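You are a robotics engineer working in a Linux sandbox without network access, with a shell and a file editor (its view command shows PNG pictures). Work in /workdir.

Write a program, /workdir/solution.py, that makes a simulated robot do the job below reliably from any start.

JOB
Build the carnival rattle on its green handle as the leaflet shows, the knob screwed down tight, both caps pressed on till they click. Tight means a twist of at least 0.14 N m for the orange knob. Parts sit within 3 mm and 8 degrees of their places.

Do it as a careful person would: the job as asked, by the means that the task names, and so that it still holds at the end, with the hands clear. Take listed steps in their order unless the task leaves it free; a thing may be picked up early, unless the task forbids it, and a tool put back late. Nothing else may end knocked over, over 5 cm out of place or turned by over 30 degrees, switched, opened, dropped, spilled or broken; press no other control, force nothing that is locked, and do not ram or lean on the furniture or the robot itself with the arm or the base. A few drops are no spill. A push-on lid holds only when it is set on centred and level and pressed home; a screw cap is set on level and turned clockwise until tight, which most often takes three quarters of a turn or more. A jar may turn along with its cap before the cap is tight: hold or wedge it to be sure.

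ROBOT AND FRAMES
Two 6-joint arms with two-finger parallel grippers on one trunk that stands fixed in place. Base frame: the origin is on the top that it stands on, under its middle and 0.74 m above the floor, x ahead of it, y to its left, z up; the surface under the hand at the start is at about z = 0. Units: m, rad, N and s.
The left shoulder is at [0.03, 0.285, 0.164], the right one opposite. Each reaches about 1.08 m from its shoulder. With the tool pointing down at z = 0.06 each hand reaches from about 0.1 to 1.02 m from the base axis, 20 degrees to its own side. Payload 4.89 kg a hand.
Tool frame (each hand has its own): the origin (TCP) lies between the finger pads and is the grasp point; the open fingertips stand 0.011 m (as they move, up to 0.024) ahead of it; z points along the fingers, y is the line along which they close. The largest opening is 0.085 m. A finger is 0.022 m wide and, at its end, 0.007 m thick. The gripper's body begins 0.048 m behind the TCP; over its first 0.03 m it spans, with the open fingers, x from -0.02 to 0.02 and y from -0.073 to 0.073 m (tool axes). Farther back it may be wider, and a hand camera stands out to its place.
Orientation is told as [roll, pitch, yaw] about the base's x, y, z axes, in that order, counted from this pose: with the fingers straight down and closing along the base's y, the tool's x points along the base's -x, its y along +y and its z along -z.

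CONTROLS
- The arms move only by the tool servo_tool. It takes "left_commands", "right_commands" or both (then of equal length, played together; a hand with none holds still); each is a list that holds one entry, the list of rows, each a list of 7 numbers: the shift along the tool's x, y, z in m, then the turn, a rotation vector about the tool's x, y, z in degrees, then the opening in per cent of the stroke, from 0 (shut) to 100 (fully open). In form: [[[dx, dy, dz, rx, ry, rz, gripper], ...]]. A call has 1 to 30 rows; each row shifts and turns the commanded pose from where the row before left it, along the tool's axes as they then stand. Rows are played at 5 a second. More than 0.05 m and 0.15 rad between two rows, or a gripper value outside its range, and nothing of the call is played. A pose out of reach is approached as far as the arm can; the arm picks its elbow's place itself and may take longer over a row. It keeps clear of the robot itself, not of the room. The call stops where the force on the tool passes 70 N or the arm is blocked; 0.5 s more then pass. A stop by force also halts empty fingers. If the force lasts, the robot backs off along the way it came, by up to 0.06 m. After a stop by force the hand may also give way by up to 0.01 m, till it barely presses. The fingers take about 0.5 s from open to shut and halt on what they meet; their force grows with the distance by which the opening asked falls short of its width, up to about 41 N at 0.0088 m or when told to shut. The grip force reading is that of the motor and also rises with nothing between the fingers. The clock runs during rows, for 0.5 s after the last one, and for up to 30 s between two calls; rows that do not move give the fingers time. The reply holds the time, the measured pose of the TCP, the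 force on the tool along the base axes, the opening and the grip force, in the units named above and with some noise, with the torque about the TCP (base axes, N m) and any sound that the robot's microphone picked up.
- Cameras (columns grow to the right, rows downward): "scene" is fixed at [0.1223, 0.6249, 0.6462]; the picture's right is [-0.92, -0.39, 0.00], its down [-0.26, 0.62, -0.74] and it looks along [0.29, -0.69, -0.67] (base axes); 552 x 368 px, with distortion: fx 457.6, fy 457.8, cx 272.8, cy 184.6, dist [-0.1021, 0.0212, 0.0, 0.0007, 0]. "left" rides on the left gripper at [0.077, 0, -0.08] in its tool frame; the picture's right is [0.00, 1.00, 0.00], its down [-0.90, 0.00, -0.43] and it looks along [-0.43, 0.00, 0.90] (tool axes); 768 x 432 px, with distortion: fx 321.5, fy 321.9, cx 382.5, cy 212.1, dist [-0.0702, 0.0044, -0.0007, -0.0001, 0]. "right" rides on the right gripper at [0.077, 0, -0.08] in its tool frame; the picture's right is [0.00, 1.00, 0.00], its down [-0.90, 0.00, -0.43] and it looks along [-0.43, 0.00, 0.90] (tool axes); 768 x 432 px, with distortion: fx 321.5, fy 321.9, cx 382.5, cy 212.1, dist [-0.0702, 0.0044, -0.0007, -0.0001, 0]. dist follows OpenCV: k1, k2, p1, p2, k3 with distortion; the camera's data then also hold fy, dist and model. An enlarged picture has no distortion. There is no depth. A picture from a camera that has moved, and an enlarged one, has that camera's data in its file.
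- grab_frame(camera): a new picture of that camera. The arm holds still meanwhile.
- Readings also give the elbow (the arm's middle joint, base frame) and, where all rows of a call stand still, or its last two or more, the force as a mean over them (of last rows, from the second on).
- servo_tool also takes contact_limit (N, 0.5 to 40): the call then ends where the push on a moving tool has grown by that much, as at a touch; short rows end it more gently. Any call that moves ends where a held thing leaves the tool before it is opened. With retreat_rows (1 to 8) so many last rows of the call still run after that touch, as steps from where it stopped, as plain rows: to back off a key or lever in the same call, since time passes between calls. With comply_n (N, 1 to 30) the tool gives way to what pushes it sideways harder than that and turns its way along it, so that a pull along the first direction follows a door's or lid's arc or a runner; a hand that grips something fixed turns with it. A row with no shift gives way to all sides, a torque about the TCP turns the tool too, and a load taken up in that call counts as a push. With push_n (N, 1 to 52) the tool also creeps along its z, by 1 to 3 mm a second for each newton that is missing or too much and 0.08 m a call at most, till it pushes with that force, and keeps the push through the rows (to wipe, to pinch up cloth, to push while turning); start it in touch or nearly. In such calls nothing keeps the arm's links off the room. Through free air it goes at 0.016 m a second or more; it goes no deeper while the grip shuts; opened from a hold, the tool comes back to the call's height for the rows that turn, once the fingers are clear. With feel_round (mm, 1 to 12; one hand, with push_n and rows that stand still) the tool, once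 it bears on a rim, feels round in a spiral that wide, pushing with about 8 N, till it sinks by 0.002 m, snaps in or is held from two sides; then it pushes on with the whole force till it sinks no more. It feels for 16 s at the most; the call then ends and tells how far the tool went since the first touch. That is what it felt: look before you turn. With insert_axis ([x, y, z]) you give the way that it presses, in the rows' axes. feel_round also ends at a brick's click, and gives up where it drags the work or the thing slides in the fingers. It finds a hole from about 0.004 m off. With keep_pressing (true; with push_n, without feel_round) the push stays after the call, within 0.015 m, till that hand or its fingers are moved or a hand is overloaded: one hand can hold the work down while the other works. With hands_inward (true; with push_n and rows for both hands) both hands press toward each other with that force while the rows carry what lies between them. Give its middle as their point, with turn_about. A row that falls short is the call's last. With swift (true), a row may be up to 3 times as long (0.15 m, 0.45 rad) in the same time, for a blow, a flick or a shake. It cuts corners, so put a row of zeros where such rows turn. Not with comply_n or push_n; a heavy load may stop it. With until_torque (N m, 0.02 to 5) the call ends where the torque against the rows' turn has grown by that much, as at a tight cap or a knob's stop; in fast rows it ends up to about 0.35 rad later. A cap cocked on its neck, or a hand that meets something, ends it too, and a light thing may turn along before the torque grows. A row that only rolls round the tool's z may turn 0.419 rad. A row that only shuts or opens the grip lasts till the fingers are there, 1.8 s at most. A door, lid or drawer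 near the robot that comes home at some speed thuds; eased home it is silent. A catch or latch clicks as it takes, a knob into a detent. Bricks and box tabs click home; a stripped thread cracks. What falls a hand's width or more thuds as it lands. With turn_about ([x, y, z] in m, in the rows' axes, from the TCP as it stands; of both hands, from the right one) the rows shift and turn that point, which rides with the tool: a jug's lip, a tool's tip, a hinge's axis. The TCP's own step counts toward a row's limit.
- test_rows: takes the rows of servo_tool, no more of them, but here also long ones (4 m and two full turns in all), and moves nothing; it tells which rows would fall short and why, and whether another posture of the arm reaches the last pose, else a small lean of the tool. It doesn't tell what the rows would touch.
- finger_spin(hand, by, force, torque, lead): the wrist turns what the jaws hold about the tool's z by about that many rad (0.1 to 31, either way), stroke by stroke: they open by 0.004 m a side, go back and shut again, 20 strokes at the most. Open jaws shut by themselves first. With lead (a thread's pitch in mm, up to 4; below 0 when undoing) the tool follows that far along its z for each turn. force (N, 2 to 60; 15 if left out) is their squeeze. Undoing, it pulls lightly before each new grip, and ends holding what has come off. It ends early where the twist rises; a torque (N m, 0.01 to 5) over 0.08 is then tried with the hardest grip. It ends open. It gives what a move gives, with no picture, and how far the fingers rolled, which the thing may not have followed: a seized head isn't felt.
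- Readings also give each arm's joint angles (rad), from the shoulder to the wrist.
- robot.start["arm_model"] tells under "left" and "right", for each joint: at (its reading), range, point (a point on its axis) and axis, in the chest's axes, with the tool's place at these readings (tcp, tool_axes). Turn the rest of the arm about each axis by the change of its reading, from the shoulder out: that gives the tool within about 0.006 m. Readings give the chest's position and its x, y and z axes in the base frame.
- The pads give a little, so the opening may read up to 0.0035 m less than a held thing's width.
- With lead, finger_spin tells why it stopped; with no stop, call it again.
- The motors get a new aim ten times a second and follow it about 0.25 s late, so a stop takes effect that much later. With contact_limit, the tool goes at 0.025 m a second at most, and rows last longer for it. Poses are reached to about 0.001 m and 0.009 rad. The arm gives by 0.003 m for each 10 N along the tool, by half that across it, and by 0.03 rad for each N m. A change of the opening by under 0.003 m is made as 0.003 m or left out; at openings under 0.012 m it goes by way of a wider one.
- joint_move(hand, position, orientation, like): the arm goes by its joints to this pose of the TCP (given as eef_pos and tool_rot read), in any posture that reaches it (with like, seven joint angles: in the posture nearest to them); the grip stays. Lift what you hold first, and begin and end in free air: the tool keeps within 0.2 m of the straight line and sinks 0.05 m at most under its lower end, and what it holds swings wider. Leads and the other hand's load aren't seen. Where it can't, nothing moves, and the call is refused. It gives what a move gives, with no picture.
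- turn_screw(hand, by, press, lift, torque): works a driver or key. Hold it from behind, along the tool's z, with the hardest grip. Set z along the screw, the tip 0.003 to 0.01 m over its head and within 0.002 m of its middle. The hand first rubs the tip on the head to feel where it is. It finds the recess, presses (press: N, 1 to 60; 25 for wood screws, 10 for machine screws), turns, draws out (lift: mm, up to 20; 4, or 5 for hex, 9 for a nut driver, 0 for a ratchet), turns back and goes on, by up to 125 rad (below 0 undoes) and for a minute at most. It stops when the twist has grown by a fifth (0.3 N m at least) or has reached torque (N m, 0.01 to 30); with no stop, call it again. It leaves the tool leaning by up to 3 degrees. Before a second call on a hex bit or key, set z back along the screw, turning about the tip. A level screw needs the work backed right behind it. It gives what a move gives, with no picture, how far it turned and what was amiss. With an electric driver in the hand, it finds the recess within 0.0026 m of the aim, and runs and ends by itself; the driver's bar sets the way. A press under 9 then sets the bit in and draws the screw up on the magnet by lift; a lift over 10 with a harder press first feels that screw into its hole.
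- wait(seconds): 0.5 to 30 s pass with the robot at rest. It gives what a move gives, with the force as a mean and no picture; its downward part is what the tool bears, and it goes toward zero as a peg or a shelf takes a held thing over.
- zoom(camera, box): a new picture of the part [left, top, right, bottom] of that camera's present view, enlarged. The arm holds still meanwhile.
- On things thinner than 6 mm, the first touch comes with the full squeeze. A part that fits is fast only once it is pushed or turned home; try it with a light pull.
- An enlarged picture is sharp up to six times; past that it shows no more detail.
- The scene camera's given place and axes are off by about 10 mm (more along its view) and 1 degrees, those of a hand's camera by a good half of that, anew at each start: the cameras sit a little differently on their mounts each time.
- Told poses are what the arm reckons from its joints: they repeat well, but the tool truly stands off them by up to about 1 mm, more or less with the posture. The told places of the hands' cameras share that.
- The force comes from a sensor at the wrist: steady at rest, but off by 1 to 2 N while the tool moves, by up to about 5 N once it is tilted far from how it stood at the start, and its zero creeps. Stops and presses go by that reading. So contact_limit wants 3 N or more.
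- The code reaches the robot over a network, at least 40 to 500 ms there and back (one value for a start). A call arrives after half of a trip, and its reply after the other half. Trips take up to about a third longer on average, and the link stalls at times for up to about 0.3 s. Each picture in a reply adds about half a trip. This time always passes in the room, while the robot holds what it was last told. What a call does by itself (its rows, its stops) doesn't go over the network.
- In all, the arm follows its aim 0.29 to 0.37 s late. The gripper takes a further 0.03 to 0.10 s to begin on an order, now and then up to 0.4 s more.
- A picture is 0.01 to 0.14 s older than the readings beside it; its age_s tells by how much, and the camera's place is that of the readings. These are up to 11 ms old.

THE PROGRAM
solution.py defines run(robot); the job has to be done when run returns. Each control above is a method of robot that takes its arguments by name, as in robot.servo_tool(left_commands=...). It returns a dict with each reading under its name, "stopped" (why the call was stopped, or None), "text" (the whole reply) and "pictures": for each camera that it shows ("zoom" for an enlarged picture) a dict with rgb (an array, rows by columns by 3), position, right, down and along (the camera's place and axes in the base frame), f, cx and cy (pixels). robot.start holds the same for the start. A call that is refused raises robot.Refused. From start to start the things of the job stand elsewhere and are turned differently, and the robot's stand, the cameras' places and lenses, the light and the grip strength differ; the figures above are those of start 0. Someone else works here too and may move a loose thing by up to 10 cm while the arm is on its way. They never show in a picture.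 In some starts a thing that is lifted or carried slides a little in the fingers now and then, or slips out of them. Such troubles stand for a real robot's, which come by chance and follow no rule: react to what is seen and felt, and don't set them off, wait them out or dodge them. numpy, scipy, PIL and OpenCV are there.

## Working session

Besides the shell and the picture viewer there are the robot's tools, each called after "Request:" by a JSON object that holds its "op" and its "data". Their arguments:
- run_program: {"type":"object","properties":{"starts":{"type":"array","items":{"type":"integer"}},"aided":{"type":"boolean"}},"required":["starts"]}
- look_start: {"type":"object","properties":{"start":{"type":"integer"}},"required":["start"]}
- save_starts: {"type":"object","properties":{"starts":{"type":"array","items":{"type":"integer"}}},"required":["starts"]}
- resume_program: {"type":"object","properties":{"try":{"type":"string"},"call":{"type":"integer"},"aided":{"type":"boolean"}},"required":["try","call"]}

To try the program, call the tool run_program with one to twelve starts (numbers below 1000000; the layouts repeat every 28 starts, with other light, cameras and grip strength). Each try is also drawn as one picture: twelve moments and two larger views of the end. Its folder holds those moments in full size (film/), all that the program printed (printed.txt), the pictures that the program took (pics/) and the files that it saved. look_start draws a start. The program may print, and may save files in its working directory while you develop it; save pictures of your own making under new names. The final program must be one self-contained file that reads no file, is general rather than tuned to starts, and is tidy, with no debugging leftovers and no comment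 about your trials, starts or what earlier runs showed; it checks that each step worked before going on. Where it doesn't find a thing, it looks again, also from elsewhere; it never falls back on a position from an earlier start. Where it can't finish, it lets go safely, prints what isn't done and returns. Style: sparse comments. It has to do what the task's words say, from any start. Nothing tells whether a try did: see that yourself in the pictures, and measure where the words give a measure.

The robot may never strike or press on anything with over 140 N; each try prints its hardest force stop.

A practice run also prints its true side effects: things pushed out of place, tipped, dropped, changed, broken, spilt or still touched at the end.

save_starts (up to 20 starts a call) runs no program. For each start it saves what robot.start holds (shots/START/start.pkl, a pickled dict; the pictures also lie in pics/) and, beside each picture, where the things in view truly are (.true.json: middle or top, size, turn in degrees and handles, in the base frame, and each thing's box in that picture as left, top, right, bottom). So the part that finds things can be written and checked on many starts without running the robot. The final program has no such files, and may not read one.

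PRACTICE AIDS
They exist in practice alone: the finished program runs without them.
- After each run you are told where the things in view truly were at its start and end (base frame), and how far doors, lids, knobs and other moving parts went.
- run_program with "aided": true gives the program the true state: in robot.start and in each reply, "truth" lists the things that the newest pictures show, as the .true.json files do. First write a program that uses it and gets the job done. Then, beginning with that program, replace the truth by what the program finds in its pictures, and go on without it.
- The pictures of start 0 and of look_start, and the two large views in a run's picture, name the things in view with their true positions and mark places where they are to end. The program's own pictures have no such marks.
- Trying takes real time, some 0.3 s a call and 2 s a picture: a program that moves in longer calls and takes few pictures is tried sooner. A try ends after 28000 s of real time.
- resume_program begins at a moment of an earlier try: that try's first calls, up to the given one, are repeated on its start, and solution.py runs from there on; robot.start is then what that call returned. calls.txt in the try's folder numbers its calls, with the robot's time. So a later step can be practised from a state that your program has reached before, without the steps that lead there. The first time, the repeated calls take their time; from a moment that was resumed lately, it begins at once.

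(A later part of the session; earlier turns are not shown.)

```bash
cd /workdir && cat src/e_bench.py
```

```text
# ---------------------------------------------------------------- what stands where

# Where the camera goes to look for parts, and the corners of the area that is searched, in the rig frame.
LOOKOUTS = [(0.05, 0.06, 0.40), (0.20, 0.11, 0.38), (-0.12, 0.11, 0.38), (0.06, -0.03, 0.36), (0.06, 0.15, 0.40)]
AREA = np.array([(-0.42, -0.2), (0.48, 0.24)])
BOARD_SPOTS = [(x, y, BOARD_TOP) for x in np.linspace(-0.2, 0.3, 26) for y in np.linspace(-0.05, 0.1, 9)]


def blobs(view, like, z, least, most):
    """Patches of a picture by their area on the level z, largest first: (middle, heading of the long side)."""
    count, labels, stats, _ = cv2.connectedComponentsWithStats((like > 0.5).astype(np.uint8))
    pixel = ((view.T[2, 3] - z) / view.f) ** 2
    found = []
    for k in 1 + np.argsort(-stats[1:, 4]):
        if least < stats[k, 4] * pixel < most:
            P = view.onto(np.argwhere(labels == k)[:, ::-1], z)
            long = np.linalg.eigh(np.cov(P[:, :2].T))[1][:, 1]
            found.append((P.mean(0), np.arctan2(long[1], long[0])))
    return found


def dark_on_wood(view, rig):
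    """Whether a picture has the post's dark top and the board's brown where this pose of the rig puts them."""
    uv = view.project(apply(rig, BOARD_SPOTS + [(0.118, 0, 0.096)]))
    colours, seen = sample(view.smooth, uv[:, None])[:, 0], view.inside(uv)
    if not seen[-1] or seen.mean() < 0.6:
        return False
    red, _, blue = np.median(colours[seen], 0)
    return red > 1.25 * blue and colours[-1, 0] < 0.75 * red


def pale_wood(view, rig):
    """The pixels that are a little yellower and paler than the board."""
    board = view.colours(apply(rig, BOARD_SPOTS))
    hue, strength, _ = cv2.split(view.hsv - np.median(board, 0)) if len(board) else cv2.split(0 * view.hsv)
    like = ((np.abs(hue - 7) < 4) & (np.abs(strength + 0.04) < 0.09)).astype(np.uint8)
    return cv2.morphologyEx(cv2.medianBlur(like, 3), cv2.MORPH_OPEN, np.ones((3, 3)))


def looks_wooden(view, rig, T):
    """Whether the tongue, if it lay at T, would show a little yellower than the board."""
    core = [(x, 0, z) for x in np.linspace(-0.052, 0.052, 20) for z in (-0.007, 0, 0.007)]
    board, own = view.colours(apply(rig, BOARD_SPOTS)), view.colours(apply(T, core))
    return len(board) < 5 or np.sum(np.abs(own[:, 0] - np.median(board[:, 0]) - 8.5) < 6) > 15


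def level_sigma(part):
    return [4 * MM, 4 * MM, 0.6 * MM, 0.3 * DEG, 0.3 * DEG, 1e-4 if part.turns > 12 else 6 * DEG]


def right_way_up(view, part, T):
    """Whether the end that faces the camera shows a dark hole just if it should."""
    facing = unit(view.T[:3, 3] - T[:3, 3]) @ T[:3, 2]
    if not part.blind_hole or abs(facing) < 0.6:
        return True
    z = np.sign(facing) * part.shape.hi[2]
    P = apply(T, [np.c_[circle(d * MM), np.full(32, z)] for d in (3, 9.5)])
    middle, around = np.median(sample(view.smooth, view.project(P)).sum(2), 1)
    return view.hidden(P[0]).any() or (middle < 0.72 * around) == (facing < 0)


class Bench:
    """Finds the rig and the parts with the hand cameras and keeps track of them."""

    def __init__(self, robot):
        self.robot = robot
        self.left, self.right = Arm(robot, 'left'), Arm(robot, 'right')
        self.arm = self.rig = None
        self.spindle, self.post = Thing(HANDLE), Thing(POST)
        self.parts = kit()
        self.blue, self.cog, self.block, self.tongue, self.checked, self.washer, self.knob, *self.caps = self.parts
        self.chance = np.random.default_rng(0)

    def things(self, *but):
        known = [t for t in [self.spindle, self.post] + self.parts if t.T is not None and t not in but]
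        return [(HOLDERS, self.rig), (STAND, self.rig)] + [(t.shape, t.T) for t in known]

    def beyond(self, P):
        """How far the points lie outside the board's outline."""
        Q = apply(inv(self.rig), P)[..., :2]
        return np.maximum(Q - BOARD.hi[:2], BOARD.lo[:2] - Q).max(-1)

    def floor(self, P):
        return self.rig[2, 3] + BOARD_TOP * (self.beyond(P) < 2 * MM)

    def hand(self, T=None):
        arm = self.arm
        T = arm.T if T is None else T
        return [(hand_shape(round(arm.width / MM)), T)] + ([(arm.part.shape, T @ arm.held)] if arm.part else [])

    def room(self, P, things):
        """The least distance of the points from the things, counted up to 8 mm; negative if too low or too far out."""
        Q = apply(inv(self.rig), P)
        reach = max([BOARD.hi[1] + 0.015] + [apply(inv(self.rig) @ p.T, p.shape.corners)[:, 1].max() + 3 * MM
                                             for p in self.parts if p.T is not None])
        leaflet = (Q[:, 2] < 0.28) & (Q[:, 1] > reach + 0.5 * Q[:, 2])
        if leaflet.any() or Q[:, 2].min() < MM or BOARD.distance(Q).min() < MM:
            return -1.0
        return gap_to(things, P[Q[:, 2] < 0.18])

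    def picture(self, points=None, *but):
        view = self.arm.view(points)
        view.screens = self.hand() + (self.things(*but) + [(BOARD_CORE, self.rig)] if self.rig is not None else [])
        return view

    def sight(self, T, points, screens):
        """The share of the points that the camera would see with the tool at T."""
        camera = T @ self.arm.mount
        Q = apply(inv(camera), points)
        seen = np.all(np.abs(Q[:, :2]) < Q[:, 2:] * [1.1, 0.62], 1)
        for shape, S in screens:
            seen &= ~shape.blocks(apply(inv(S), points), apply(inv(S), camera[:3, 3]))
        return seen.mean()

    def other(self, arm):
        return self.left if arm is self.right else self.right

    def use(self, arm):
        if arm is not self.arm:
            self.other(arm).travel(self.other(arm).rest)
            self.arm = arm

    def nearer(self, point, slack=0.04):
        return self.left if point[1] > (-slack if self.arm is self.left else slack) else self.right

    def looking_down(self, eye):
        R = tool_rotation(0, Y * 22 * DEG)
        return pose(eye - R @ self.arm.mount[:3, 3], R)

    def look_down_from(self, eye):
        self.arm.grip = 100.0
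        self.arm.attempt(*self.arm.route(self.arm.aim, self.looking_down(eye)))

    def find_rig(self):
        for eye in ((0.28, -0.03, 0.44), (0.25, -0.15, 0.44), (0.25, 0.12, 0.44), (0.42, 0, 0.48)):
            self.look_down_from(np.array(eye))
            view = self.picture()
            found = []
            for at, _ in blobs(view, view.tint('green'), 0.09, 5e-5, 3e-3)[:8]:
                guesses = [pose(at * [1, 1, 0], yaw=a * DEG) for a in range(0, 360, 4)]
                guesses = [T for T in guesses if not view.hidden(apply(T, RIG.corners)).any()]
                found += [refine([view], RIG, T, [0.01, 0.01, 0.01, 0.01, 0.01, 0.05], (4, 3, 3))
                          for _, T in search(view, RIG, guesses, 0.025)[:3]]
            T, share = max((f for f in found if dark_on_wood(view, f[0])), key=lambda f: f[1], default=(None, 0))
            if share > 0.6:
                self.rig = self.spindle.T = self.post.T = pose(T[:3, 3] * [1, 1, 0], yaw=yaw_of(T))
                return
        raise Trouble('the stand with the handle was not found')

    def calibrate(self):
        """Finds how the camera sits on this hand, and the rig's place, from pictures of the rig."""
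        arm, s = self.arm, self.arm.side
        middle = np.array([0.06, 0, 0.06])
        stations = [((0.03, 0, 0.15), 0, (0, 0)), ((0, 0, 0.15), 90 * s, (0, 0)),
                    ((0.04, 0.03 * s, 0.2), 0, (-20 * s, 10)), ((0.04, 0, 0.15), -45 * s, (0, 25)),
                    ((0, 0, 0.15), -90 * s, (0, 0))]
        shots = []
        arm.open(STROKE)
        for lift in (0, 0.03):
            for at, heading, lean in stations:
                R = tool_rotation(heading * DEG, np.r_[lean, 0] * DEG)
                arm.attempt(*arm.route(arm.aim, pose(apply(self.rig, middle) + at + UP * lift, R)))
                view = arm.view(apply(self.rig, corners(middle, (0.095, 0.035, 0.05))))
                view.screens = self.hand() + [(HANDLE, self.rig)]
                guesses = [nudged(self.rig, np.r_[0, 0, dz, 0, 0, a * DEG]) for dz in (-0.01, 0, 0.01) for a in (-1.5, 0, 1.5)]
                fits = [refine([view], RIG, T, [0.02] * 3 + [0.04] * 3, (10, 8, 5, 4, 3, 3))
                        for _, T in search(view, RIG, guesses, 0.03)[:3]]
                T, share = max(fits, key=lambda f: f[1], default=(None, 0))
                if share > 0.75:
                    shots.append((arm.T, inv(view.T) @ T @ pose(middle)))
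            if len(shots) < 5:
                continue

            def mount(x):
                return arm.mount @ pose(x[:3], rotv(x[3:6]))

            def rig(x):
                return pose(self.rig[:3, 3] * [1, 1, 0] + x[6:9], yaw=yaw_of(self.rig) + x[9])

            def misfit(x):
                apart = [offset(T @ mount(x) @ seen, rig(x) @ pose(middle)) * [1, 1, 1, 0.1, 0.1, 0.1] for T, seen in shots]
                return np.r_[np.ravel(apart), 0.4 * (x[8] - 0.3 * MM), 0.02 * x[:3], 0.01 * x[3:6]] / MM

            fit = least_squares(misfit, np.zeros(10), x_scale=MM, loss='soft_l1', f_scale=0.3)
            if np.median(np.abs(fit.fun)) < 0.4:
                arm.mount = mount(fit.x)
                self.rig = self.spindle.T = self.post.T = rig(fit.x)
                return
        raise Trouble(f'the {arm.name} camera could not be calibrated')

    def follow_rig(self):
        """Looks whether the board has been shifted; if so, all that stands on it has gone along."""
        self.look_down_from(apply(self.rig, (0.06, 0.13, 0.36)))
        view = self.picture(apply(self.rig, corners((0.06, 0, 0.06), (0.14, 0.08, 0.05))))
        view.screens = self.hand() + [(p.shape, p.T) for p in self.parts if p.placed and p.T is not None]
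        sigma = [3 * MM, 3 * MM, 0.1 * MM, 1e-4, 1e-4, DEG]
        hits = search(view, RIG, [self.rig @ turned(UP, a) for a in range(-12, 13, 2)], 0.05)[:3]
        fits = [refine([view], RIG, T, sigma) for T in [self.rig] + [T for _, T in hits]]
        T, share = max(fits, key=lambda f: f[1])
        if share > 0.6 and np.abs(apply(T, RIG.corners) - apply(self.rig, RIG.corners)).max() > 2 * MM:
            for thing in [self.spindle, self.post] + self.parts:
                thing.T = None if thing.T is None else T @ inv(self.rig) @ thing.T
            self.rig = T

    def surroundings(self, part, T, radius):
        size = part.shape.corners if part.long else corners(0, part.radius)
        return np.vstack([corners(P, radius * np.array([1, 1, 0])) for P in apply(T, size)])

    def plausible(self, part, T):
        P = apply(T, part.shape.points[::3])
        taken = any(np.linalg.norm((p.T - T)[:3, 3]) < 6 * MM for p in self.parts if p is not part and p.T is not None)
        sunk = (P[:, 2] - self.floor(P) * (self.beyond(P) < -3 * MM)).min() < -4 * MM
        return not (taken or sunk) and gap_to(self.things(part)[1:], P) > -2.9 * MM

    def propped(self, part, T):
        P = apply(T, part.shape.points[::3])
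        return gap_to(self.things(part), P) < 4 * MM or np.ptp(self.floor(P)) > 0

    def shown(self, views, part, T):
        hidden = min(view.hidden(apply(T, part.shape.points)).mean() for view in views)
        if part is self.tongue and all(np.linalg.norm((T - self.rig @ S)[:3, 3]) > 8 * MM for S in (part.home, part.seat)):
            if not any(looks_wooden(view, self.rig, T) for view in views):
                return False
        return hidden < 0.75 and self.plausible(part, T) and all(right_way_up(view, part, T) for view in views)

    def glance(self, part, guesses, radius, best=0.6):
        """Looks for the part near the guesses, at their height, from where the camera is."""
        view = self.picture(self.surroundings(part, guesses[0], radius), part)
        part.T = None
        for _, T in search(view, part.shape, guesses, radius)[:6]:
            T, share = refine([view], part.shape, T, level_sigma(part), (12, 8, 5, 3, 3))
            if share > best and self.shown([view], part, T):
                part.T, best = T, share
            if best > 0.9:
                break
        return part.T is not None

    def two_views(self, part, T, radius):
        """Enlarged pictures of a place from two sides from which little hides it."""
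        self.use(self.nearer(T[:3, 3], 0.15))
        things, points = self.things(part) + [(BOARD_CORE, self.rig)], apply(T, part.shape.points[::5])
        worth = {}
        for k, r in product(range(8), (0.07, 0.12, 0.17)):
            eye = np.r_[T[:2, 3] + circle(2 * r, n=8)[k], 0.33]
            S = self.looking_down(eye)
            if self.room(apply(S, hand_points(85, True)), []) > 0 and eye[0] > 0.17:
                worth[tuple(eye)] = self.sight(S, points, things + [(hand_shape(85), S)]) - 0.15 * (r > 0.15)
        pairs = [(a, b) for a, b in combinations(worth, 2) if 0.12 < np.linalg.norm(np.subtract(a, b)) < 0.2]

        def merit(pair):
            crosswise = np.linalg.norm(np.cross(unit(np.subtract(*pair)), T[:3, 0]))
            return sum(map(worth.get, pair)) + 0.7 * part.long * min(crosswise, 0.8) + 0.1 * self.chance.random()

        views = []
        for eye in max(pairs, key=merit, default=()):
            self.look_down_from(np.array(eye))
            views.append(self.picture(self.surroundings(part, T, radius), part))
        return views

    def study(self, part, level, leaning, radius):
        """Fits the part to two pictures, from groups of guesses; the leaning ones serve if no level one fits well."""
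        views = self.two_views(part, level[0][0], radius)
        eyes = [view.T[:3, 3] for view in views]
        part.T, best = None, 0.6
        for k, guesses in enumerate(level + leaning if views else []):
            if k >= len(level) and best > 0.8:
                break
            hits = [sum((search(view, part.shape, [G], radius) for view in views), []) for G in guesses]
            for (_, A), (_, B) in sorted((h for h in hits if len(h) == 2), key=lambda h: -h[0][0] - h[1][0])[:4]:
                T = pose(meeting(eyes, [A[:3, 3], B[:3, 3]]), A[:3, :3])
                over = part.bottom(T) - self.floor(T[:3, 3])
                for lying in (False, True)[:1 + (k < len(level) and abs(over) < 0.012)]:
                    sigma = level_sigma(part) if lying else [3 * MM] * 3 + [6 * DEG] * 3
                    F, share = refine(views, part.shape, shifted(T, -UP * over * lying), sigma, (14, 10, 7, 5, 3, 3))
                    if lying:
                        F, share = shifted(F, UP * (self.floor(T[:3, 3]) - part.bottom(F))), share + 0.12
                    if share > best and (lying or self.propped(part, F)) and self.shown(views, part, F):
                        part.T, best = F, share
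        return part.T is not None

    def rests(self, part, at, heading):
        """Groups of poses in which the part may lie at a place: the level ones, upright first, and leaning ones."""
        ways = [pose()] + part.sides
        if part.long:
            headings = [heading + np.add.outer([0, 180], [0, -2, 2, -4, 4]).ravel() * DEG] * len(ways)
            slants = [rotv(UP * (heading + a * DEG)) @ rotv(Y * pitch * DEG)
                      for a in np.add.outer([0, 180], range(-9, 10, 3)).ravel()
                      for pitch in np.outer([1, -1], (8, 17, 26, 36, 47, 58)).ravel()]
            leaning = [[pose(at, R) @ way for R in slants] for way in ways[:2]]
        else:
            headings = [np.arange(0, 360 / (part.turns if abs(way[2, 2]) > 0.9 else 1), 7.5) * DEG for way in ways]
            leaning = [[pose(at, rotv(np.r_[lean, 0]) @ rotv(UP * a)) @ way for a in turns[::2] for lean in circle(48 * DEG, n=6)]
                       for way, turns in zip(ways, headings)]
        return [[pose(at, yaw=a) @ way for a in turns] for way, turns in zip(ways, headings)], leaning

    def landing(self, part, eye, through):
        """Where on a ray the part would lie, and whether on some thing rather than on the board or the table."""
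        ray = eye + np.outer(np.arange(0.17, -0.002, -MM) - eye[2], (through - eye) / (through - eye)[2])
        free = np.all([shape.distance(apply(inv(T), ray)) > 0 for shape, T in self.things()], 0)
        met = np.argmin(free & (ray[:, 2] > self.floor(ray)))
        return ray[max(0, met + round(1.3 * part.shape.lo[2] / MM))], not free[met]

    def patches(self, view, part):
        """Places in a wide picture that have the part's colour, each with its heading."""
        like = view.tint(part.colour) if part.colour else pale_wood(view, self.rig)
        area = np.prod(np.sort(part.shape.hi - part.shape.lo)[1:])
        if part is self.checked:
            like = cv2.morphologyEx(like, cv2.MORPH_CLOSE, np.ones((9, 9)))
        found = []
        for at, heading in blobs(view, like, 0.02, 0.15 * area, 5 * area):
            at, on_thing = self.landing(part, view.T[:3, 3], at)
            local = apply(inv(self.rig), at)[:2]
            if np.all((local > AREA[0]) & (local < AREA[1])) and (part.fell is not None or not on_thing):
                found.append((on_thing, len(found), at, heading))
        return [hint[2:] for hint in sorted(found)[:3]]

    def outlines(self, view, part):
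        """Places in a wide picture that show the outline of the part lying flat, each with its heading."""
        way, reach = part.sides[0] if part is self.tongue else pose(), 0.07 if part.long else 0.035
        tiles = apply(self.rig, [(x, y, 0) for x, y in product(*[np.arange(a + reach, b, 1.8 * reach) for a, b in AREA.T])])
        tiles[:, 2] = self.floor(tiles)
        plates = [p.T for p in (self.blue, self.checked) if p.T is not None]
        tiles = np.vstack([tiles] + [apply(T, [(x, 0, 0.003) for x in (-0.05, 0, 0.05)]) for T in plates])
        guesses = [pose(P - UP * part.bottom(way), yaw=a * DEG) @ way
                   for P in tiles for a in range(0, 180, 3 if part.long else 180)]
        view.screens, found = [], []
        for _, T in search(view, part.shape, guesses, reach):
            if all(np.linalg.norm(T[:3, 3] - at) > reach / 2 for at, _ in found) and self.plausible(part, T):
                found.append((T[:3, 3], yaw_of(T)))
            if len(found) == 3:
                break
        return found

    def spot(self, view, part):
        """Looks for the part from where a wide picture was taken; returns the places that need a closer look."""
        if part.home is not None:
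            home = self.rig @ part.home
            if self.sight(self.arm.T, apply(home, part.shape.points), self.hand()) < 0.7 and part.fell is None:
                return []
            if self.glance(part, [home], 6 * MM):
                return []
        hints = [] if part is self.washer else self.patches(view, part)
        if part.home is not None and not hints:
            hints = self.outlines(view, part)
        if part.fell is not None:
            under = self.landing(part, part.fell[:3, 3] + UP, part.fell[:3, 3])[0], yaw_of(part.fell)
            return hints[:1] + [under] + hints[1:]
        for at, heading in hints:
            if part is not self.tongue and not -6 * MM < self.beyond(at) < part.radius:
                upright = self.rests(part, np.r_[at[:2], self.floor(at) - part.shape.lo[2]], heading)[0][0]
                if self.glance(part, upright, 0.012 + part.radius / 10, 0.8):
                    return []
        return hints

    def scan(self):
        """Looks from one place after another till every part is found."""
        for eye in LOOKOUTS:
            missing = sorted((p for p in self.parts if p.T is None), key=lambda p: -p.radius)
            if not missing:
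                return
            eye = apply(self.rig, eye) + self.chance.uniform(-0.015, 0.015, 3)
            self.use(self.nearer(eye, 0.15))
            self.look_down_from(eye)
            wide = self.picture()
            for part, hints in [(p, self.spot(wide, p)) for p in missing]:
                any(self.study(part, *self.rests(part, *hint), 0.016 + part.radius / 3) for hint in hints)
```

```bash
cd /workdir && sed -n 1,310p src/f_job.py
```

```text
# ---------------------------------------------------------------- handling

APPROACH = 0.07
STAND_OFF = 0.026
MOST_LEAN = 58 * DEG
TILTS = np.array([0, 6, -6, 10, -10, 14, -14, 21, -21, 32, -32, 45, -45, 55, -55]) * DEG
ROLLS = np.array([0, 8, -8]) * DEG
SLIDES = np.array([0, 2.5, -2.5, 5, -5, 8, -8]) * MM


@dataclass
class Plan:
    """The tool's pose in the part's frame as it comes (take) and once the pads have squared the part (grasp),
    the part's attitude (stance) and pose (goal) at the end, and how the other hand is to take it there (sequel)."""
    cost: float
    take: np.ndarray
    grasp: np.ndarray
    width: float
    opening: float = 0.0
    bite: float = 1.0
    stance: np.ndarray = None
    goal: np.ndarray = None
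    sequel: 'Plan' = None


def square_on(grip, spare, A=pose()):
    G = A @ grip.frame @ pose(UP * (grip.depth - tip(grip.width)))
    return Plan(grip.cost, G, G, grip.width, grip.width + 2 * spare)


def upright(part, grasp):
    """The part's attitude for fitting, with a cost; None if the tool would lean too far."""
    S = FLIP if part.flips and grasp[2, 2] > 0 else pose()
    return S if angle((S @ grasp)[:3, 2], -UP) < 23 * DEG else None, 0.0


def righting(part, grasp):
    """As upright, or, to right a small part by a tumble, nearly upright or on its side."""
    S = FLIP if part.flips and grasp[2, 2] > 0 else pose()
    lean = swing((S @ grasp)[:3, 2], -UP)
    size = angle((S @ grasp)[:3, 2], -UP)
    if size < (MOST_LEAN if part.long else 38 * DEG):
        return S, 0.0
    for tilt, cost in ((min(size - 38 * DEG, 24 * DEG), 0), (90 * DEG, 2)):
        if not part.long and abs(size - tilt) < MOST_LEAN:
            S = pose(R=rotv(lean * tilt / size)) @ S
            return shifted(S, UP * (part.shape.lo[2] - part.bottom(S))), cost + tilt
    return None, np.inf


def any_way(part, grasp):
    return pose(), 0.0


def onto(places):
    return lambda pick: [replace(pick, goal=place @ pick.stance) for place in places]


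class Hands(Bench):
    """Plans grasps that touch nothing else, picks parts up and gets them out of awkward places."""

    def way_room(self, T, opening, things, roughly=False):
        """The room of the hand at T and on its way out from there."""
        gap, out = 8 * MM, backed(T, APPROACH)
        way = [T, backed(T, 0.02), backed(T, 0.045), out, shifted(out, UP * 0.035), shifted(out, UP * 0.07)]
        for coarse, S in product([True] if roughly else [True, False], way):
            if gap > 0:
                gap = min(gap, self.room(apply(S, hand_points(round(opening / MM), coarse)), things))
        return gap

    def comes_free(self, T, load, things):
        """Whether a load (points in the tool frame) passes everything on the way out from T."""
        out = backed(T, APPROACH)
        way = [backed(T, d) for d in np.arange(0.012, APPROACH, 3 * MM)]
        way += [shifted(out, UP * d) for d in np.arange(0, 0.09, 3 * MM)]
        return gap_to(things, np.vstack([apply(S, load) for S in way])) > -1.4 * MM

    def clearing(self, T, width, things, most):
        """How far over T the hand has room to let go, and that room; None if it is more than most."""
        for lift in np.arange(0.3 * MM, most, MM):
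            gap = self.way_room(shifted(T, UP * lift), width + 8 * MM, things)
            if gap > MM:
                return lift, gap
        return None

    def grasps(self, part, stance):
        """All ways to lay the pads on the part's faces with the fingertips clear of what it lies on."""
        bottom = part.bottom(part.T)
        for grip, tilt, roll in product(part.grips, TILTS, ROLLS[:1 if part.long else 3]):
            F = part.T @ grip.frame
            turn = tilt + np.round(np.arctan2(-F[2, 0], -F[2, 2]) / (np.pi / 2)) * np.pi / 2
            square = grip.frame @ pose(R=rotv(Y * turn))
            rolled = square @ pose(R=rotv(X * roll))
            T = part.T @ rolled
            S, base = stance(part, square)
            if S is None or abs(F[2, 1]) > 0.6 or T[2, 2] > -np.cos(MOST_LEAN):
                continue
            base += grip.cost + 2 * abs(tilt) + 12 * abs(roll) + self.arm.awkward(T)
            face, full = grip.face @ rotv(Y * turn), max(grip.depth, 5 * MM * abs(np.sin(turn)))
            for slide in SLIDES:
                ends = apply(T, corners((slide, 0, full), (0.011, grip.width / 2 + 0.011, 0)))
                backs = [max(0, (floor + 1.6 * MM - ends[:, 2]).max() / -T[2, 2]) for floor in (self.floor(ends), bottom)]
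                for back in backs[:1 + (backs[1] > backs[0] + MM)]:
                    bite = full - back - face[np.abs(face[:, 0] - slide) < 9.5 * MM, 2].min(initial=1)
                    if bite > min(3.5 * MM, 0.4 * np.ptp(grip.face[:, 2])):
                        tcp = pose((slide, 0, full - back - tip(grip.width)))
                        cost = base + 50 * abs(slide) + max(0, 1 - bite / (6.5 * MM)) * 2
                        yield Plan(cost, rolled @ tcp, square @ tcp, grip.width, bite=bite, stance=S)

    def picks(self, part, things, stance, most=24):
        """The best ways to take hold of the part where it lies."""
        points, plans = part.shape.points[::4], []
        for plan in sorted(self.grasps(part, stance), key=lambda p: p.cost):
            if len(plans) >= most and plan.cost > min(p.cost for p in plans):
                break
            T, load = part.T @ plan.take, apply(inv(plan.grasp), points)
            gap, spare = max((self.way_room(T, plan.width + 2 * spare, things) + spare, spare) for spare in (5 * MM, 2.5 * MM))
            gap -= spare
            if (gap > 0.8 * MM and hand_shape(round(plan.width / MM) + 3).distance(load).min() > 0
                    and self.comes_free(T, load, things)):
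                seen = self.sight(backed(T, STAND_OFF), apply(T, load[::2]), things)
                plan.cost += (13 * MM - gap - spare) / (8 * MM) + (gap < 2 * MM) + 1 - seen
                plan.opening = plan.width + 2 * spare
                plans.append(plan)
        return sorted(plans, key=lambda p: p.cost)[:most]

    def arms_for(self, part):
        """Puts the arm nearer to the part to use, then the other one."""
        first = self.nearer(part.T[:3, 3])
        for arm in (first, self.other(first)):
            self.use(arm)
            yield arm

    def plan(self, part, stance, ends, drop=8 * MM):
        """The best way to bring the part to one of the goals that ends(pick) offers, or None."""
        things, held = self.things(part), self.arm.part is part
        for arm in [self.arm] if held else self.arms_for(part):
            picks = ([Plan(0, None, inv(arm.held), arm.width, stance=stance(part, inv(arm.held))[0])] if held
                     else self.picks(part, things, stance))
            pairs = [replace(end, cost=end.cost + arm.awkward(end.goal @ end.grasp))
                     for pick in picks if pick.stance is not None for end in ends(pick)]
            plans = []
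            for plan in sorted(pairs, key=lambda p: p.cost):
                clear = len(plans) < 30 and self.clearing(plan.goal @ plan.grasp, plan.width, things, drop)
                if clear:
                    plans.append(replace(plan, cost=plan.cost + 150 * clear[0] + 1 - clear[1] / (8 * MM)))
            for plan in sorted(plans, key=lambda p: p.cost):
                put, way = plan.goal @ plan.grasp, [arm.aim]
                if not held:
                    out = backed(part.T @ plan.take, APPROACH)
                    way = arm.route(arm.aim, out) + [part.T @ plan.take, out]
                if arm.reaches(way + arm.route(way[-1], shifted(put, UP * APPROACH)) + [put]):
                    return plan
        return None

    def grasp(self, part, plan, look=True):
        """Closes the fingers on the part, after a last look at it."""
        arm = self.arm
        arm.grip = 100 * plan.opening / STROKE
        arm.travel(backed(part.T @ plan.take, APPROACH), gently=True)
        arm.exit = arm.aim[:3, 3]
        arm.move(backed(part.T @ plan.take, STAND_OFF), step=5 * MM, contact_limit=6)
        if look and self.sight(arm.T, apply(part.T, part.shape.points), self.hand() + self.things(part)) > 0.3:
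            known = part.T
            if not self.glance(part, [known], 5 * MM, 0.5):
                part.T = known
                raise Trouble(f'the {part.name} is no longer where it was')
        T = part.T @ plan.take
        arm.settle(backed(T, STAND_OFF), np.zeros((1, 3)), 0.6 * MM)
        if not arm.attempt(T, step=3 * MM, contact_limit=6) and (T - arm.T)[:3, 3] @ T[:3, 2] > 1.5 * MM:
            raise Trouble(f'the fingers met something beside the {part.name}')
        if plan.bite < 3 * MM:
            arm.touch_down()
        arm.open(0)
        if not max(plan.width - 4 * MM, 1.2 * MM) < arm.width < plan.width + 2.5 * MM:
            arm.open(plan.opening)
            raise Trouble(f'the fingers did not get the {part.name}')

    def carry(self, part, plan):
        arm = self.arm
        arm.part, arm.held, part.T = part, inv(plan.grasp) @ plan.take @ inv(arm.T) @ part.T, None

    def bring(self, part, *purpose):
        """Picks the part up, unless it is held, in a way that serves the purpose; returns the plan or None."""
        plan = self.plan(part, *purpose)
        if plan and self.arm.part is None:
            self.grasp(part, plan)
            self.carry(part, plan)
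            self.arm.withdraw()
        return plan

    def measure_hold(self):
        """Sees how the part sits in the fingers."""
        arm, part = self.arm, self.arm.part
        shape = part.shape
        view = arm.view(apply(arm.T @ arm.held, corners((shape.lo + shape.hi) / 2, (shape.hi - shape.lo) / 2 + 7 * MM)))
        view.screens = self.hand()[:1]
        sigma = [0.7 * MM, MM, 4 * MM, DEG, 4 * DEG, 1e-4 if part.turns > 12 else 2 * DEG]
        slides = [(0, 0, MM)] + list(product((0, 5, 10), (0, 4, -4, 9, -9, 15, -15, 22, -22, 30, -30), [8 * MM]))
        best, best_score = None, 0.5
        for sunk, pitch, radius in slides:
            for _, T in search(view, shape, [arm.T @ nudged(arm.held, np.r_[UP * sunk * MM, Y * pitch * DEG])], radius):
                x, share = align([view], shape, lambda x, k: arm.T @ nudged(arm.held, x), sigma, (14, 10, 6, 4, 3, 3),
                                 offset(inv(arm.T) @ T, arm.held))
                score = share - min(0.25, 0.01 * np.abs(x[[0, 2, 4]]) @ (4 / MM, 1 / MM, 1 / DEG))
                if score > best_score:
                    best, best_score = nudged(arm.held, x), score
            if best_score > 0.85:
                break
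        if best is None:
            raise Trouble(f'the {part.name} is not seen in the fingers')
        arm.held = best

    def release(self):
        arm = self.arm
        arm.part.T, arm.part = arm.T @ arm.held, None
        arm.exit = backed(arm.aim, APPROACH)[:3, 3]
        arm.withdraw()

    def to_come(self, parts):
        return [(p.shape, self.rig @ p.seat) for p in parts]

    def free_spots(self, part):
        """One or two places on the board with room all round for the part."""
        grid = np.array([(x, y, BOARD_TOP) for x in np.arange(-0.2, 0.31, 0.01) for y in np.arange(-0.02, 0.131, 0.01)])
        P = apply(self.rig, grid)
        gap = np.minimum(0.045, -self.beyond(P) - part.radius)
        for shape, T in self.things(part) + self.to_come(self.parts):
            for z, wide in ((0.01, 0), (0.006, 0), (0.044, 0.02), (0.09, 0.035)):
                d = shape.distance(apply(inv(T), P + UP * z))
                gap = np.minimum(gap, d - part.radius - wide * (apply(T, shape.corners)[:, 2].max() > 0.05))
        worth = gap - 0.03 * np.linalg.norm(P - (self.arm.T if part.T is None else part.T)[:3, 3], axis=1)
        best = np.argmax(worth)
        second = np.argmax(worth - (np.linalg.norm(P - P[best], axis=1) < 0.08))
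        return P[[best, second] if gap[second] > min(0.03, 0.8 * gap[best]) else [best]]

    def free_places(self, part):
        if part.long:
            return [self.rig @ part.home @ turned(UP, a) for a in (0, 180)]
        return [pose(P - UP * part.shape.lo[2], yaw=a * DEG) for P in self.free_spots(part) for a in range(0, 360, 30)]

    def set_aside(self, part):
        """Moves a part to a free place, upright or a step nearer to upright; tells whether there was a way."""
        plan = self.bring(part, righting, onto(self.free_places(part)))
        if plan is None:
            return False
        arm = self.arm
        arm.travel(arm.raised(plan.goal @ plan.grasp))
        with suppress(Trouble):
            self.measure_hold()
        T = plan.goal @ inv(arm.held)
        lift, _ = self.clearing(T, arm.width, self.things(), 0.015) or (0, 0)
        arm.travel(shifted(T, UP * (lift + 0.008)), gently=True)
        arm.lower(T[2, 3] + lift, 5)
        self.release()
        part.fell = None
        if part.tilt(part.T) > 5 * DEG or part.T[2, 3] > plan.goal[2, 3] + 2.5 * MM:
            part.fell, part.T = part.T, None
        return True

    def put_down(self):
        """Frees the hand: sets what it holds aside or, failing that, lays it down as it sits in the fingers."""
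        arm, part = self.arm, self.arm.part
        if part and not self.set_aside(part):
            R = tool_rotation(-arm.side * np.pi / 2)
            arm.travel(arm.raised(pose(self.free_spots(part)[0] - R @ arm.held[:3, 3], R)))
            arm.lower(0, 5)
            self.release()
            part.fell, part.T = part.T, None

    def make_room(self, part):
        """Sets a close neighbour aside."""
        near = [p for p in self.parts if p is not part and p.T is not None and not (p.placed or p.long or self.arm.part)
                and part.shape.distance(apply(inv(part.T), p.T[:3, 3])) < 0.05]
        return any(self.set_aside(p) for p in near)

    def offers(self, part, pick):
        """Poses in which to hold the part out so that the other hand gets a grasp fit, or nearer to fit, for building."""
        side, meeting_point = self.arm.side, np.array([self.rig[0, 3] + 0.09, 0, 0.27])
        giver = [(hand_shape(round(pick.width / MM) + 8, 8), pick.grasp)]
        for grip, A in product(part.grips, part.alike):
            sequel = square_on(grip, 9 * MM, A)
            a, b = pick.grasp[:3, 2], sequel.take[:3, 2]
            half = angle(a, b) / 2
            fit = upright(part, sequel.take)[0] is not None
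            if not 35 * DEG < half < 57 * DEG or not (fit or b[2] < a[2] - 0.4):
                continue
            if gap_to(giver, apply(sequel.take, hand_points(round(sequel.opening / MM)))) > 7 * MM:
                axes = [(0, s * np.sin(half), -np.cos(half)) for s in (-side, side)] + [-X]
                R = Rotation.align_vectors(axes, [a, b, pick.grasp[:3, 0]], [1, 1, 0.1])[0].as_matrix()
                goal = pose(meeting_point, R)
                cost = pick.cost + sequel.cost + 3 * (not fit) + self.other(self.arm).awkward(goal @ sequel.take)
                yield replace(pick, cost=cost + part.misses * self.chance.random(), goal=goal, sequel=sequel)

    def hand_over(self, part):
        """Passes a long part that lies the wrong way from one hand to the other; tells whether there was a way."""
        plan = part.long and self.bring(part, any_way, lambda pick: self.offers(part, pick))
        if not plan:
            return False
        giver, taker = self.arm, self.other(self.arm)
        giver.travel(plan.goal @ plan.grasp)
        self.measure_hold()
        self.arm, part.T = taker, giver.T @ giver.held
        try:
            self.grasp(part, plan.sequel, look=False)
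        except Trouble:
            taker.withdraw()
            part.T, part.misses = None, part.misses + 1
```

```bash
cd /workdir && sed -n 311,610p src/f_job.py; cat dev/t3.py | head -30
```

```text
            self.use(giver)
            raise
        self.carry(part, plan.sequel)
        giver.part, giver.exit, taker.exit = None, backed(giver.aim, APPROACH)[:3, 3], None
        giver.withdraw()
        giver.travel(giver.rest)
        return True

    def shifts(self, part, things):
        """Free ways along which to draw the part, each with its cost: to room for the hand, not off the board."""
        P = apply(part.T, part.shape.points[::4]) + UP * MM
        hands = [apply(part.T @ plan.take, hand_points(round(plan.width / MM) + 16, True)) + UP * 2 * MM
                 for plan in sorted(self.grasps(part, any_way), key=lambda plan: plan.cost)[:30:3]]
        on_board, margin = self.beyond(part.T[:3, 3]) < 0, min(4 * MM, gap_to(things, P) - 1.5 * MM)
        for way in np.c_[circle(2, n=24), np.zeros(24)] @ self.rig[:3, :3].T:
            for length in (0.025, 0.045, 0.07, 0.1, 0.13, 0.16):
                path = np.vstack([P + way * s for s in np.arange(0.005, length + MM, 0.005)])
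                if gap_to(things, path) < margin or np.any(self.floor(path) > path[:, 2] + 4 * MM):
                    break
                end = part.T[:3, 3] + way * length
                x, y, _ = apply(inv(self.rig), end)
                cost = 6 * length - 20 * min(np.hypot(x - np.clip(x, -0.02, 0.14), y), 0.11)
                cost -= sum(0.5 for hand in hands if self.room(hand + way * length, things) > 6 * MM)
                yield way * length, cost + 160 * on_board * max(0, self.beyond(end) + 0.015) + 0.2 * self.chance.random()

    def bearings(self, part, things):
        """Poses in which the shut fingertips stand just over the part, each with its cost and the spot under them."""
        tips = [(x, y, tip(0)) for x in np.linspace(-0.011, 0.011, 7) for y in np.linspace(-0.0076, 0.0076, 5)]
        spots = [0 * X] + ([part.T[:3, 0] * x for x in (-0.045, 0.045)] if part.long else
                           [np.r_[spot, 0] for spot in circle(0.9 * part.radius, n=4, turn=yaw_of(self.rig))])
        rises = np.outer(np.arange(0.05, -0.03, -MM), UP)
        for spot, lean, k, j in product(spots, (0, 15, 25, 32, 38, 44), range(8), range(4)):
            bearing = yaw_of(self.rig) + k * np.pi / 4
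            T = pose(R=tool_rotation(bearing + j * np.pi / 2, rotv(UP * bearing) @ Y * lean * DEG))
            ends = apply(T, tips)
            T = shifted(T, part.T[:3, 3] + spot - ends[ends[:, 2] < ends[:, 2].min() + MM].mean(0))
            near = part.shape.distance(apply(inv(part.T), apply(T, tips) + rises[:, None])).min(1) < 3 * MM
            if near.any() and (lean or k < 2):
                T = shifted(T, rises[np.argmax(near)])
                if self.way_room(T, 0, things + [(part.shape, part.T)], True) > MM:
                    yield T, self.arm.awkward(T) + 20 * np.linalg.norm(spot), spot

    def drags(self, part):
        """Where to bear on the part and how far to draw it, best first."""
        things = self.things(part)
        bearings = sorted(self.bearings(part, things), key=lambda b: b[1])
        options = [(cost + more + 30 * (np.linalg.norm(spot) - spot @ unit(shift)) * part.long, T, shift)
                   for shift, more in self.shifts(part, things) for T, cost, spot in bearings[::1 + len(bearings) // 50]]
        for _, T, shift in sorted(options, key=lambda option: option[0]):
            way = [shifted(T, shift * k - UP * 2 * MM) for k in (1, 0.5, 0, 0.25, 0.75)]
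            if all(self.way_room(S, 0, things, roughly) > MM for roughly in (True, False) for S in way):
                yield T, shift

    def drag(self, part):
        """Draws a part that cannot be gripped where it lies into the open; tells whether there was a way."""
        for arm in [] if self.arm.part or part.T[2, 3] > 0.06 else self.arms_for(part):
            for T, shift in islice(self.drags(part), 25):
                if arm.reaches(arm.route(arm.aim, backed(T, APPROACH)) + [T, shifted(T, shift)]):
                    arm.grip = 0.0
                    arm.travel(backed(T, APPROACH), gently=True)
                    arm.exit = arm.aim[:3, 3]
                    arm.move(T, step=5 * MM, contact_limit=6)
                    arm.touch_down()
                    arm.attempt(shifted(arm.T, -UP * 1.3 * MM))
                    arm.attempt(shifted(arm.aim, shift), step=4 * MM, contact_limit=12)
                    part.fell, part.T = shifted(part.T, (arm.T - T)[:3, 3] * [1, 1, 0]), None
                    arm.attempt(shifted(arm.T, UP * 3 * MM))
                    arm.exit = backed(arm.aim, APPROACH)[:3, 3]
                    arm.withdraw()
                    return True
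        return False

    def loosen(self, part):
        """Does one thing toward a good grasp of the part; tells whether there was anything to do."""
        return self.set_aside(part) or self.hand_over(part) or self.make_room(part) or self.drag(part)


# ---------------------------------------------------------------- building

TWIST = 0.25


class Job(Hands):
    def guides(self, part):
        """What the part goes onto, each with the x (rig frame) at which the two meet."""
        if part is self.tongue:
            return [(self.block, 0.114), (self.spindle, 0)]
        if part is self.block or part in self.caps:
            return [(self.blue, 0.12)]
        return [(self.spindle, 0)] + {self.blue: [(self.post, 0.118)], self.checked: [(self.blue, 0.12)]}.get(part, [])

    def seat(self, part):
        guides, xs = zip(*self.guides(part))
        frames = [g.T @ inv(g.seat) for g in guides]
        marks = [apply(F, (x, 0, g.seat[2, 3] + g.shape.hi[2] - 8 * MM)) for F, x, g in zip(frames, xs, guides)]
        along = (marks[1] - marks[0]) / (xs[1] - xs[0]) if len(marks) > 1 else frames[0][:3, 0]
        fixed = slice(1 if part is self.blue else 2)
        anchor = pose((*np.mean(marks[fixed], 0)[:2], self.rig[2, 3]), yaw=np.arctan2(along[1], along[0]))
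        return anchor @ shifted(part.seat, -X * np.mean(xs[fixed]))

    def in_place(self, part):
        if part.T is None:
            return False
        seat = self.seat(part)
        if part.turns >= 12:
            seat = pose(seat[:3, 3], yaw=yaw_of(part.T))
        high = 6 * MM if part is self.knob else 3.2 * MM
        for A in part.alike:
            miss = apply(part.T @ A, part.shape.corners * 0.8) - apply(seat, part.shape.corners * 0.8)
            if np.abs(miss[:, :2]).max() < 2.8 * MM and -3 * MM < miss[:, 2].min() and miss[:, 2].max() < high:
                part.T = part.T @ A
                return True
        return False

    def sight_guide(self, part, guide):
        """With the tool turned as it will be, looks past the held part at what that goes onto."""
        arm = self.arm
        shape = PIN_TIPS if guide is self.blue and self.block.placed else guide.shape
        points = apply(guide.T, shape.points)
        points = points[points[:, 2] > points[:, 2].max() - 0.012][::3]
        T = arm.raised(self.seat(part) @ inv(arm.held))
        options = [shifted(T, T[:3, :3] @ (x, y, 0) * [1, 1, 0])
                   for x in (0, 0.03, -0.03, -0.06) for y in (0, 0.02, -0.02, 0.035, -0.035)]
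        around = np.vstack([points + d * 2 * MM for d in (X, -X, Y, -Y)])
        arm.travel(max(options, key=lambda G: self.sight(G, around, self.hand(G)) - 2 * np.linalg.norm((G - T)[:3, 3])
                       + 0.05 * self.chance.random()))
        low = points * [1, 1, 0] + UP * 0.1
        view = self.picture(np.vstack([corners(P, 0.02) for P in np.vstack([points, low])[::5]]), guide)
        sigma = [MM, MM, 0.4 * MM, 0.2 * DEG, 0.2 * DEG, 0.2 * DEG if shape is PIN_TIPS else DEG]
        starts = [guide.T] + [T for _, T in search(view, shape, [guide.T], 3 * MM)]
        T, share = max((refine([view], shape, T, sigma) for T in starts), key=lambda f: f[1])
        if share < 0.35:
            raise Trouble(f'the place for the {part.name} is not seen as it should be')
        guide.T = T

    def threaded(self, part):
        """How far over its seat the part may be let go without leaving its guide."""
        return min(8 * MM, part.entry - part.bottom(part.seat) - 2.2 * MM)

    def fetch(self, part):
        """Gets the part into the fingers in a way in which it can be fitted."""
        for _ in range(8):
            self.locate(part)
            seat = self.seat(part)
            places = [seat @ turned(UP, 360 * k / part.turns) for k in range(part.turns)]
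            plan = self.bring(part, upright, onto(places), self.threaded(part))
            if plan:
                self.arm.held = self.arm.held @ inv(plan.goal) @ seat
                return
            if not self.loosen(part):
                break
        raise Trouble(f'there is no way to take the {part.name}')

    def set_on(self, part):
        """Lines the held part up with its guides, lowers it home and lets go."""
        arm = self.arm
        for guide, _ in self.guides(part):
            self.sight_guide(part, guide)
        self.measure_hold()
        feeling = self.chance.normal(0, 0.25 * MM * min(part.misses, 4), 3) * [1, 1, 0]
        T = shifted(self.seat(part), feeling) @ inv(arm.held)
        clear = self.clearing(T, arm.width, self.things(), self.threaded(part))
        if not clear:
            raise Trouble(f'the {part.name} has slid too far in the fingers')
        over = shifted(T, UP * (part.entry + 5 * MM - part.bottom(part.seat)))
        arm.move(shifted(over, UP * 0.015), over)
        ends = np.outer([-0.7, 0.7], X * part.shape.hi[0])
        arm.settle(over, apply(arm.held, ends), 0.25 * MM if part is self.tongue else 0.4 * MM)
        arm.exit, arm.sounds = arm.aim[:3, 3], ''
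        arm.lower(T[2, 3] + clear[0], 5 if part is self.tongue else 8)
        if arm.T[2, 3] > T[2, 3] + clear[0] + part.proud and 'snap' not in arm.sounds:
            part.misses += 1
            raise Trouble(f'the {part.name} did not go on')
        self.release()
        part.clicked = 'snap' in arm.sounds

    def confirm(self, part):
        for _ in range(2):
            seat = self.seat(part)
            guesses = [seat @ turned(UP, a) for a in ((0, 10, 20) if part is self.knob else (0,))]
            if self.study(part, [guesses], [], 5 * MM) and self.in_place(part):
                return
        part.fell = seat
        raise Trouble(f'the {part.name} is not seen in its place')

    def tighten(self, knob):
        plans = [square_on(grip, 5 * MM) for grip in knob.grips]
        knob.T = pose(knob.T[:3, 3], yaw=yaw_of(knob.T))
        self.grasp(knob, min(plans, key=lambda p: self.arm.awkward(knob.T @ p.take)))
        arm = self.arm
        arm.press(6, keep=True)
        for _ in range(3):
            stopped = arm.spin(31, TWIST)
            if stopped:
                break
        arm.withdraw()
        if 'torque' not in (stopped or ''):
            raise Trouble('the knob did not come tight')

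    def press_home(self, cap):
        arm = self.arm
        T = pose(cap.T[:3, 3] + UP * (cap.shape.hi[2] + tip(0)), tool_rotation(-arm.side * np.pi / 2))
        arm.grip, arm.sounds = 0.0, ''
        arm.travel(shifted(T, UP * 0.008))
        arm.lower(T[2, 3] - 2 * MM, 5, MM)
        for force in (20, 35, 50):
            arm.press(force)
            cap.clicked |= 'snap' in arm.sounds
            if cap.clicked:
                break
        arm.withdraw()
        if not cap.clicked:
            raise Trouble(f'the {cap.name} did not click')

    def fit(self, part):
        self.locate(part)
        if not part.placed and not self.in_place(part):
            self.fetch(part)
            self.set_on(part)
            self.confirm(part)
        part.placed = True
        if part is self.knob:
            self.tighten(part)
        elif part in self.caps:
            self.press_home(part)
        part.done = True

    def locate(self, part):
        if self.arm.part is not part:
            self.put_down()
            if part.T is None:
                self.scan()
            if part.T is None:
                raise Trouble(f'the {part.name} was not found')

    def clear_site(self, part):
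        """Moves a part away if the growing rattle would shut it in."""
        earlier = self.parts[:self.parts.index(part)]
        for _ in range(6):
            self.locate(part)
            things = self.things(part, *earlier) + self.to_come(earlier)
            picks = [] if self.arm.part else self.picks(part, things, upright, 1)
            if picks:
                return picks[0].cost > 1.6 and self.set_aside(part)
            if not self.loosen(part):
                return

    def persist(self, step, *on, times=16):
        for k in range(1, times + 1):
            try:
                self.arm.withdraw()
                if k % 4 == 0:
                    self.put_down()
                    self.follow_rig()
                return step(*on)
            except (Trouble, self.robot.Refused) as why:
                print('Trying again:', why)
                for part in self.parts:
                    if not part.placed and self.arm.part is None:
                        part.T = None
        raise Trouble('too many tries')

    def build(self):
        self.use(self.right)
        self.find_rig()
        self.calibrate()
        self.use(self.left)
        self.calibrate()
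        self.assemble()

    def assemble(self):
        for part in self.parts:
            if not part.long and not self.blue.placed:
                with suppress(Trouble):
                    self.persist(self.clear_site, part, times=5)
        for part in self.parts:
            if not part.done:
                self.persist(self.fit, part)

    def finish(self):
        self.put_down()
        self.arm.travel(self.arm.rest)


def run(robot):
    job = Job(robot)
    try:
        job.build()
    except (Trouble, robot.Refused) as why:
        print(f'Giving up ({why}). Not fitted:', ', '.join(p.name for p in job.parts if not p.done))
    with suppress(Trouble):
        job.persist(job.finish, times=3)
exec(open('/workdir/dev/plan1.py').read().split("if __name__")[0])
def prep(run,n):
    J=job_at(load_run(run)['snaps'][n]);J.use=lambda a:setattr(J,'arm',a)
    for a in(J.left,J.right): a.reaches=lambda w:True
    return J
def show_drag(J,p):
    t=time.time()
    for arm in (J.right,J.left):
        J.arm=arm
        for T,s in islice(J.sweeps(p),2): print('  drag',arm.name,round(arm.heading(T)/DEG),round(angle(T[:3,2],-UP)/DEG),apply(inv(J.rig),T[:3,3])*1e3,s@J.rig[:3,:3]*1e3,f'{time.time()-t:.1f}s')
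def show_over(J,p):
    t=time.time();pl=J.plan(p,any_way,lambda k:J.offers(p,k))
    print('  over',desc(J,p,pl),pl and (pl.grasp[:3,3]*1e3,pl.sequel.take[:3,3]*1e3,round(J.other(J.arm).heading(pl.goal@pl.sequel.take)/DEG)),f'{time.time()-t:.1f}s')
if __name__=='__main__':
    J=prep('023_start24',61);p=J.caps[1];J.arm=J.right;t=time.time()
    for pl in J.picks(p,J.things(p),righting,8):
        T=p.T@pl.take;print(round(pl.cost,2),round(J.arm.heading(T)/DEG),T[:3,2],round(np.linalg.norm(backed(T,.195)[:2,3]-J.arm.base[:2]),3),round(pl.bite*1e3,1))
    print(time.time()-t)
    J=prep('023_start24',447);show_drag(J,J.caps[1])
    J=prep('023_start23',197);p=J.tongue;print('edge tongue');show_over(J,p);show_drag(J,p)
    J=prep('023_start27',240);p=J.tongue;p.T=J.rig@pose((.1,-.0497,.0125))@p.sides[0];print('flat tongue');show_over(J,p);show_drag(J,p)
    p.T=J.rig@pose((-.12,.1,.0125),yaw=.3)@p.sides[0];print('flat, open');show_over(J,p)
    p=J.checked;p.T=J.rig@p.home@FLIP;print('checked flipped');show_over(J,p)
    J=world(0);p=J.blue
    for S in p.sides[:3]:
        p.T=J.rig@shifted(pose((-.13,.05,0),yaw=.2)@S,UP*(.011-p.bottom(S)));J.cog.T=J.block.T=None;print('blue');show_over(J,p)
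```

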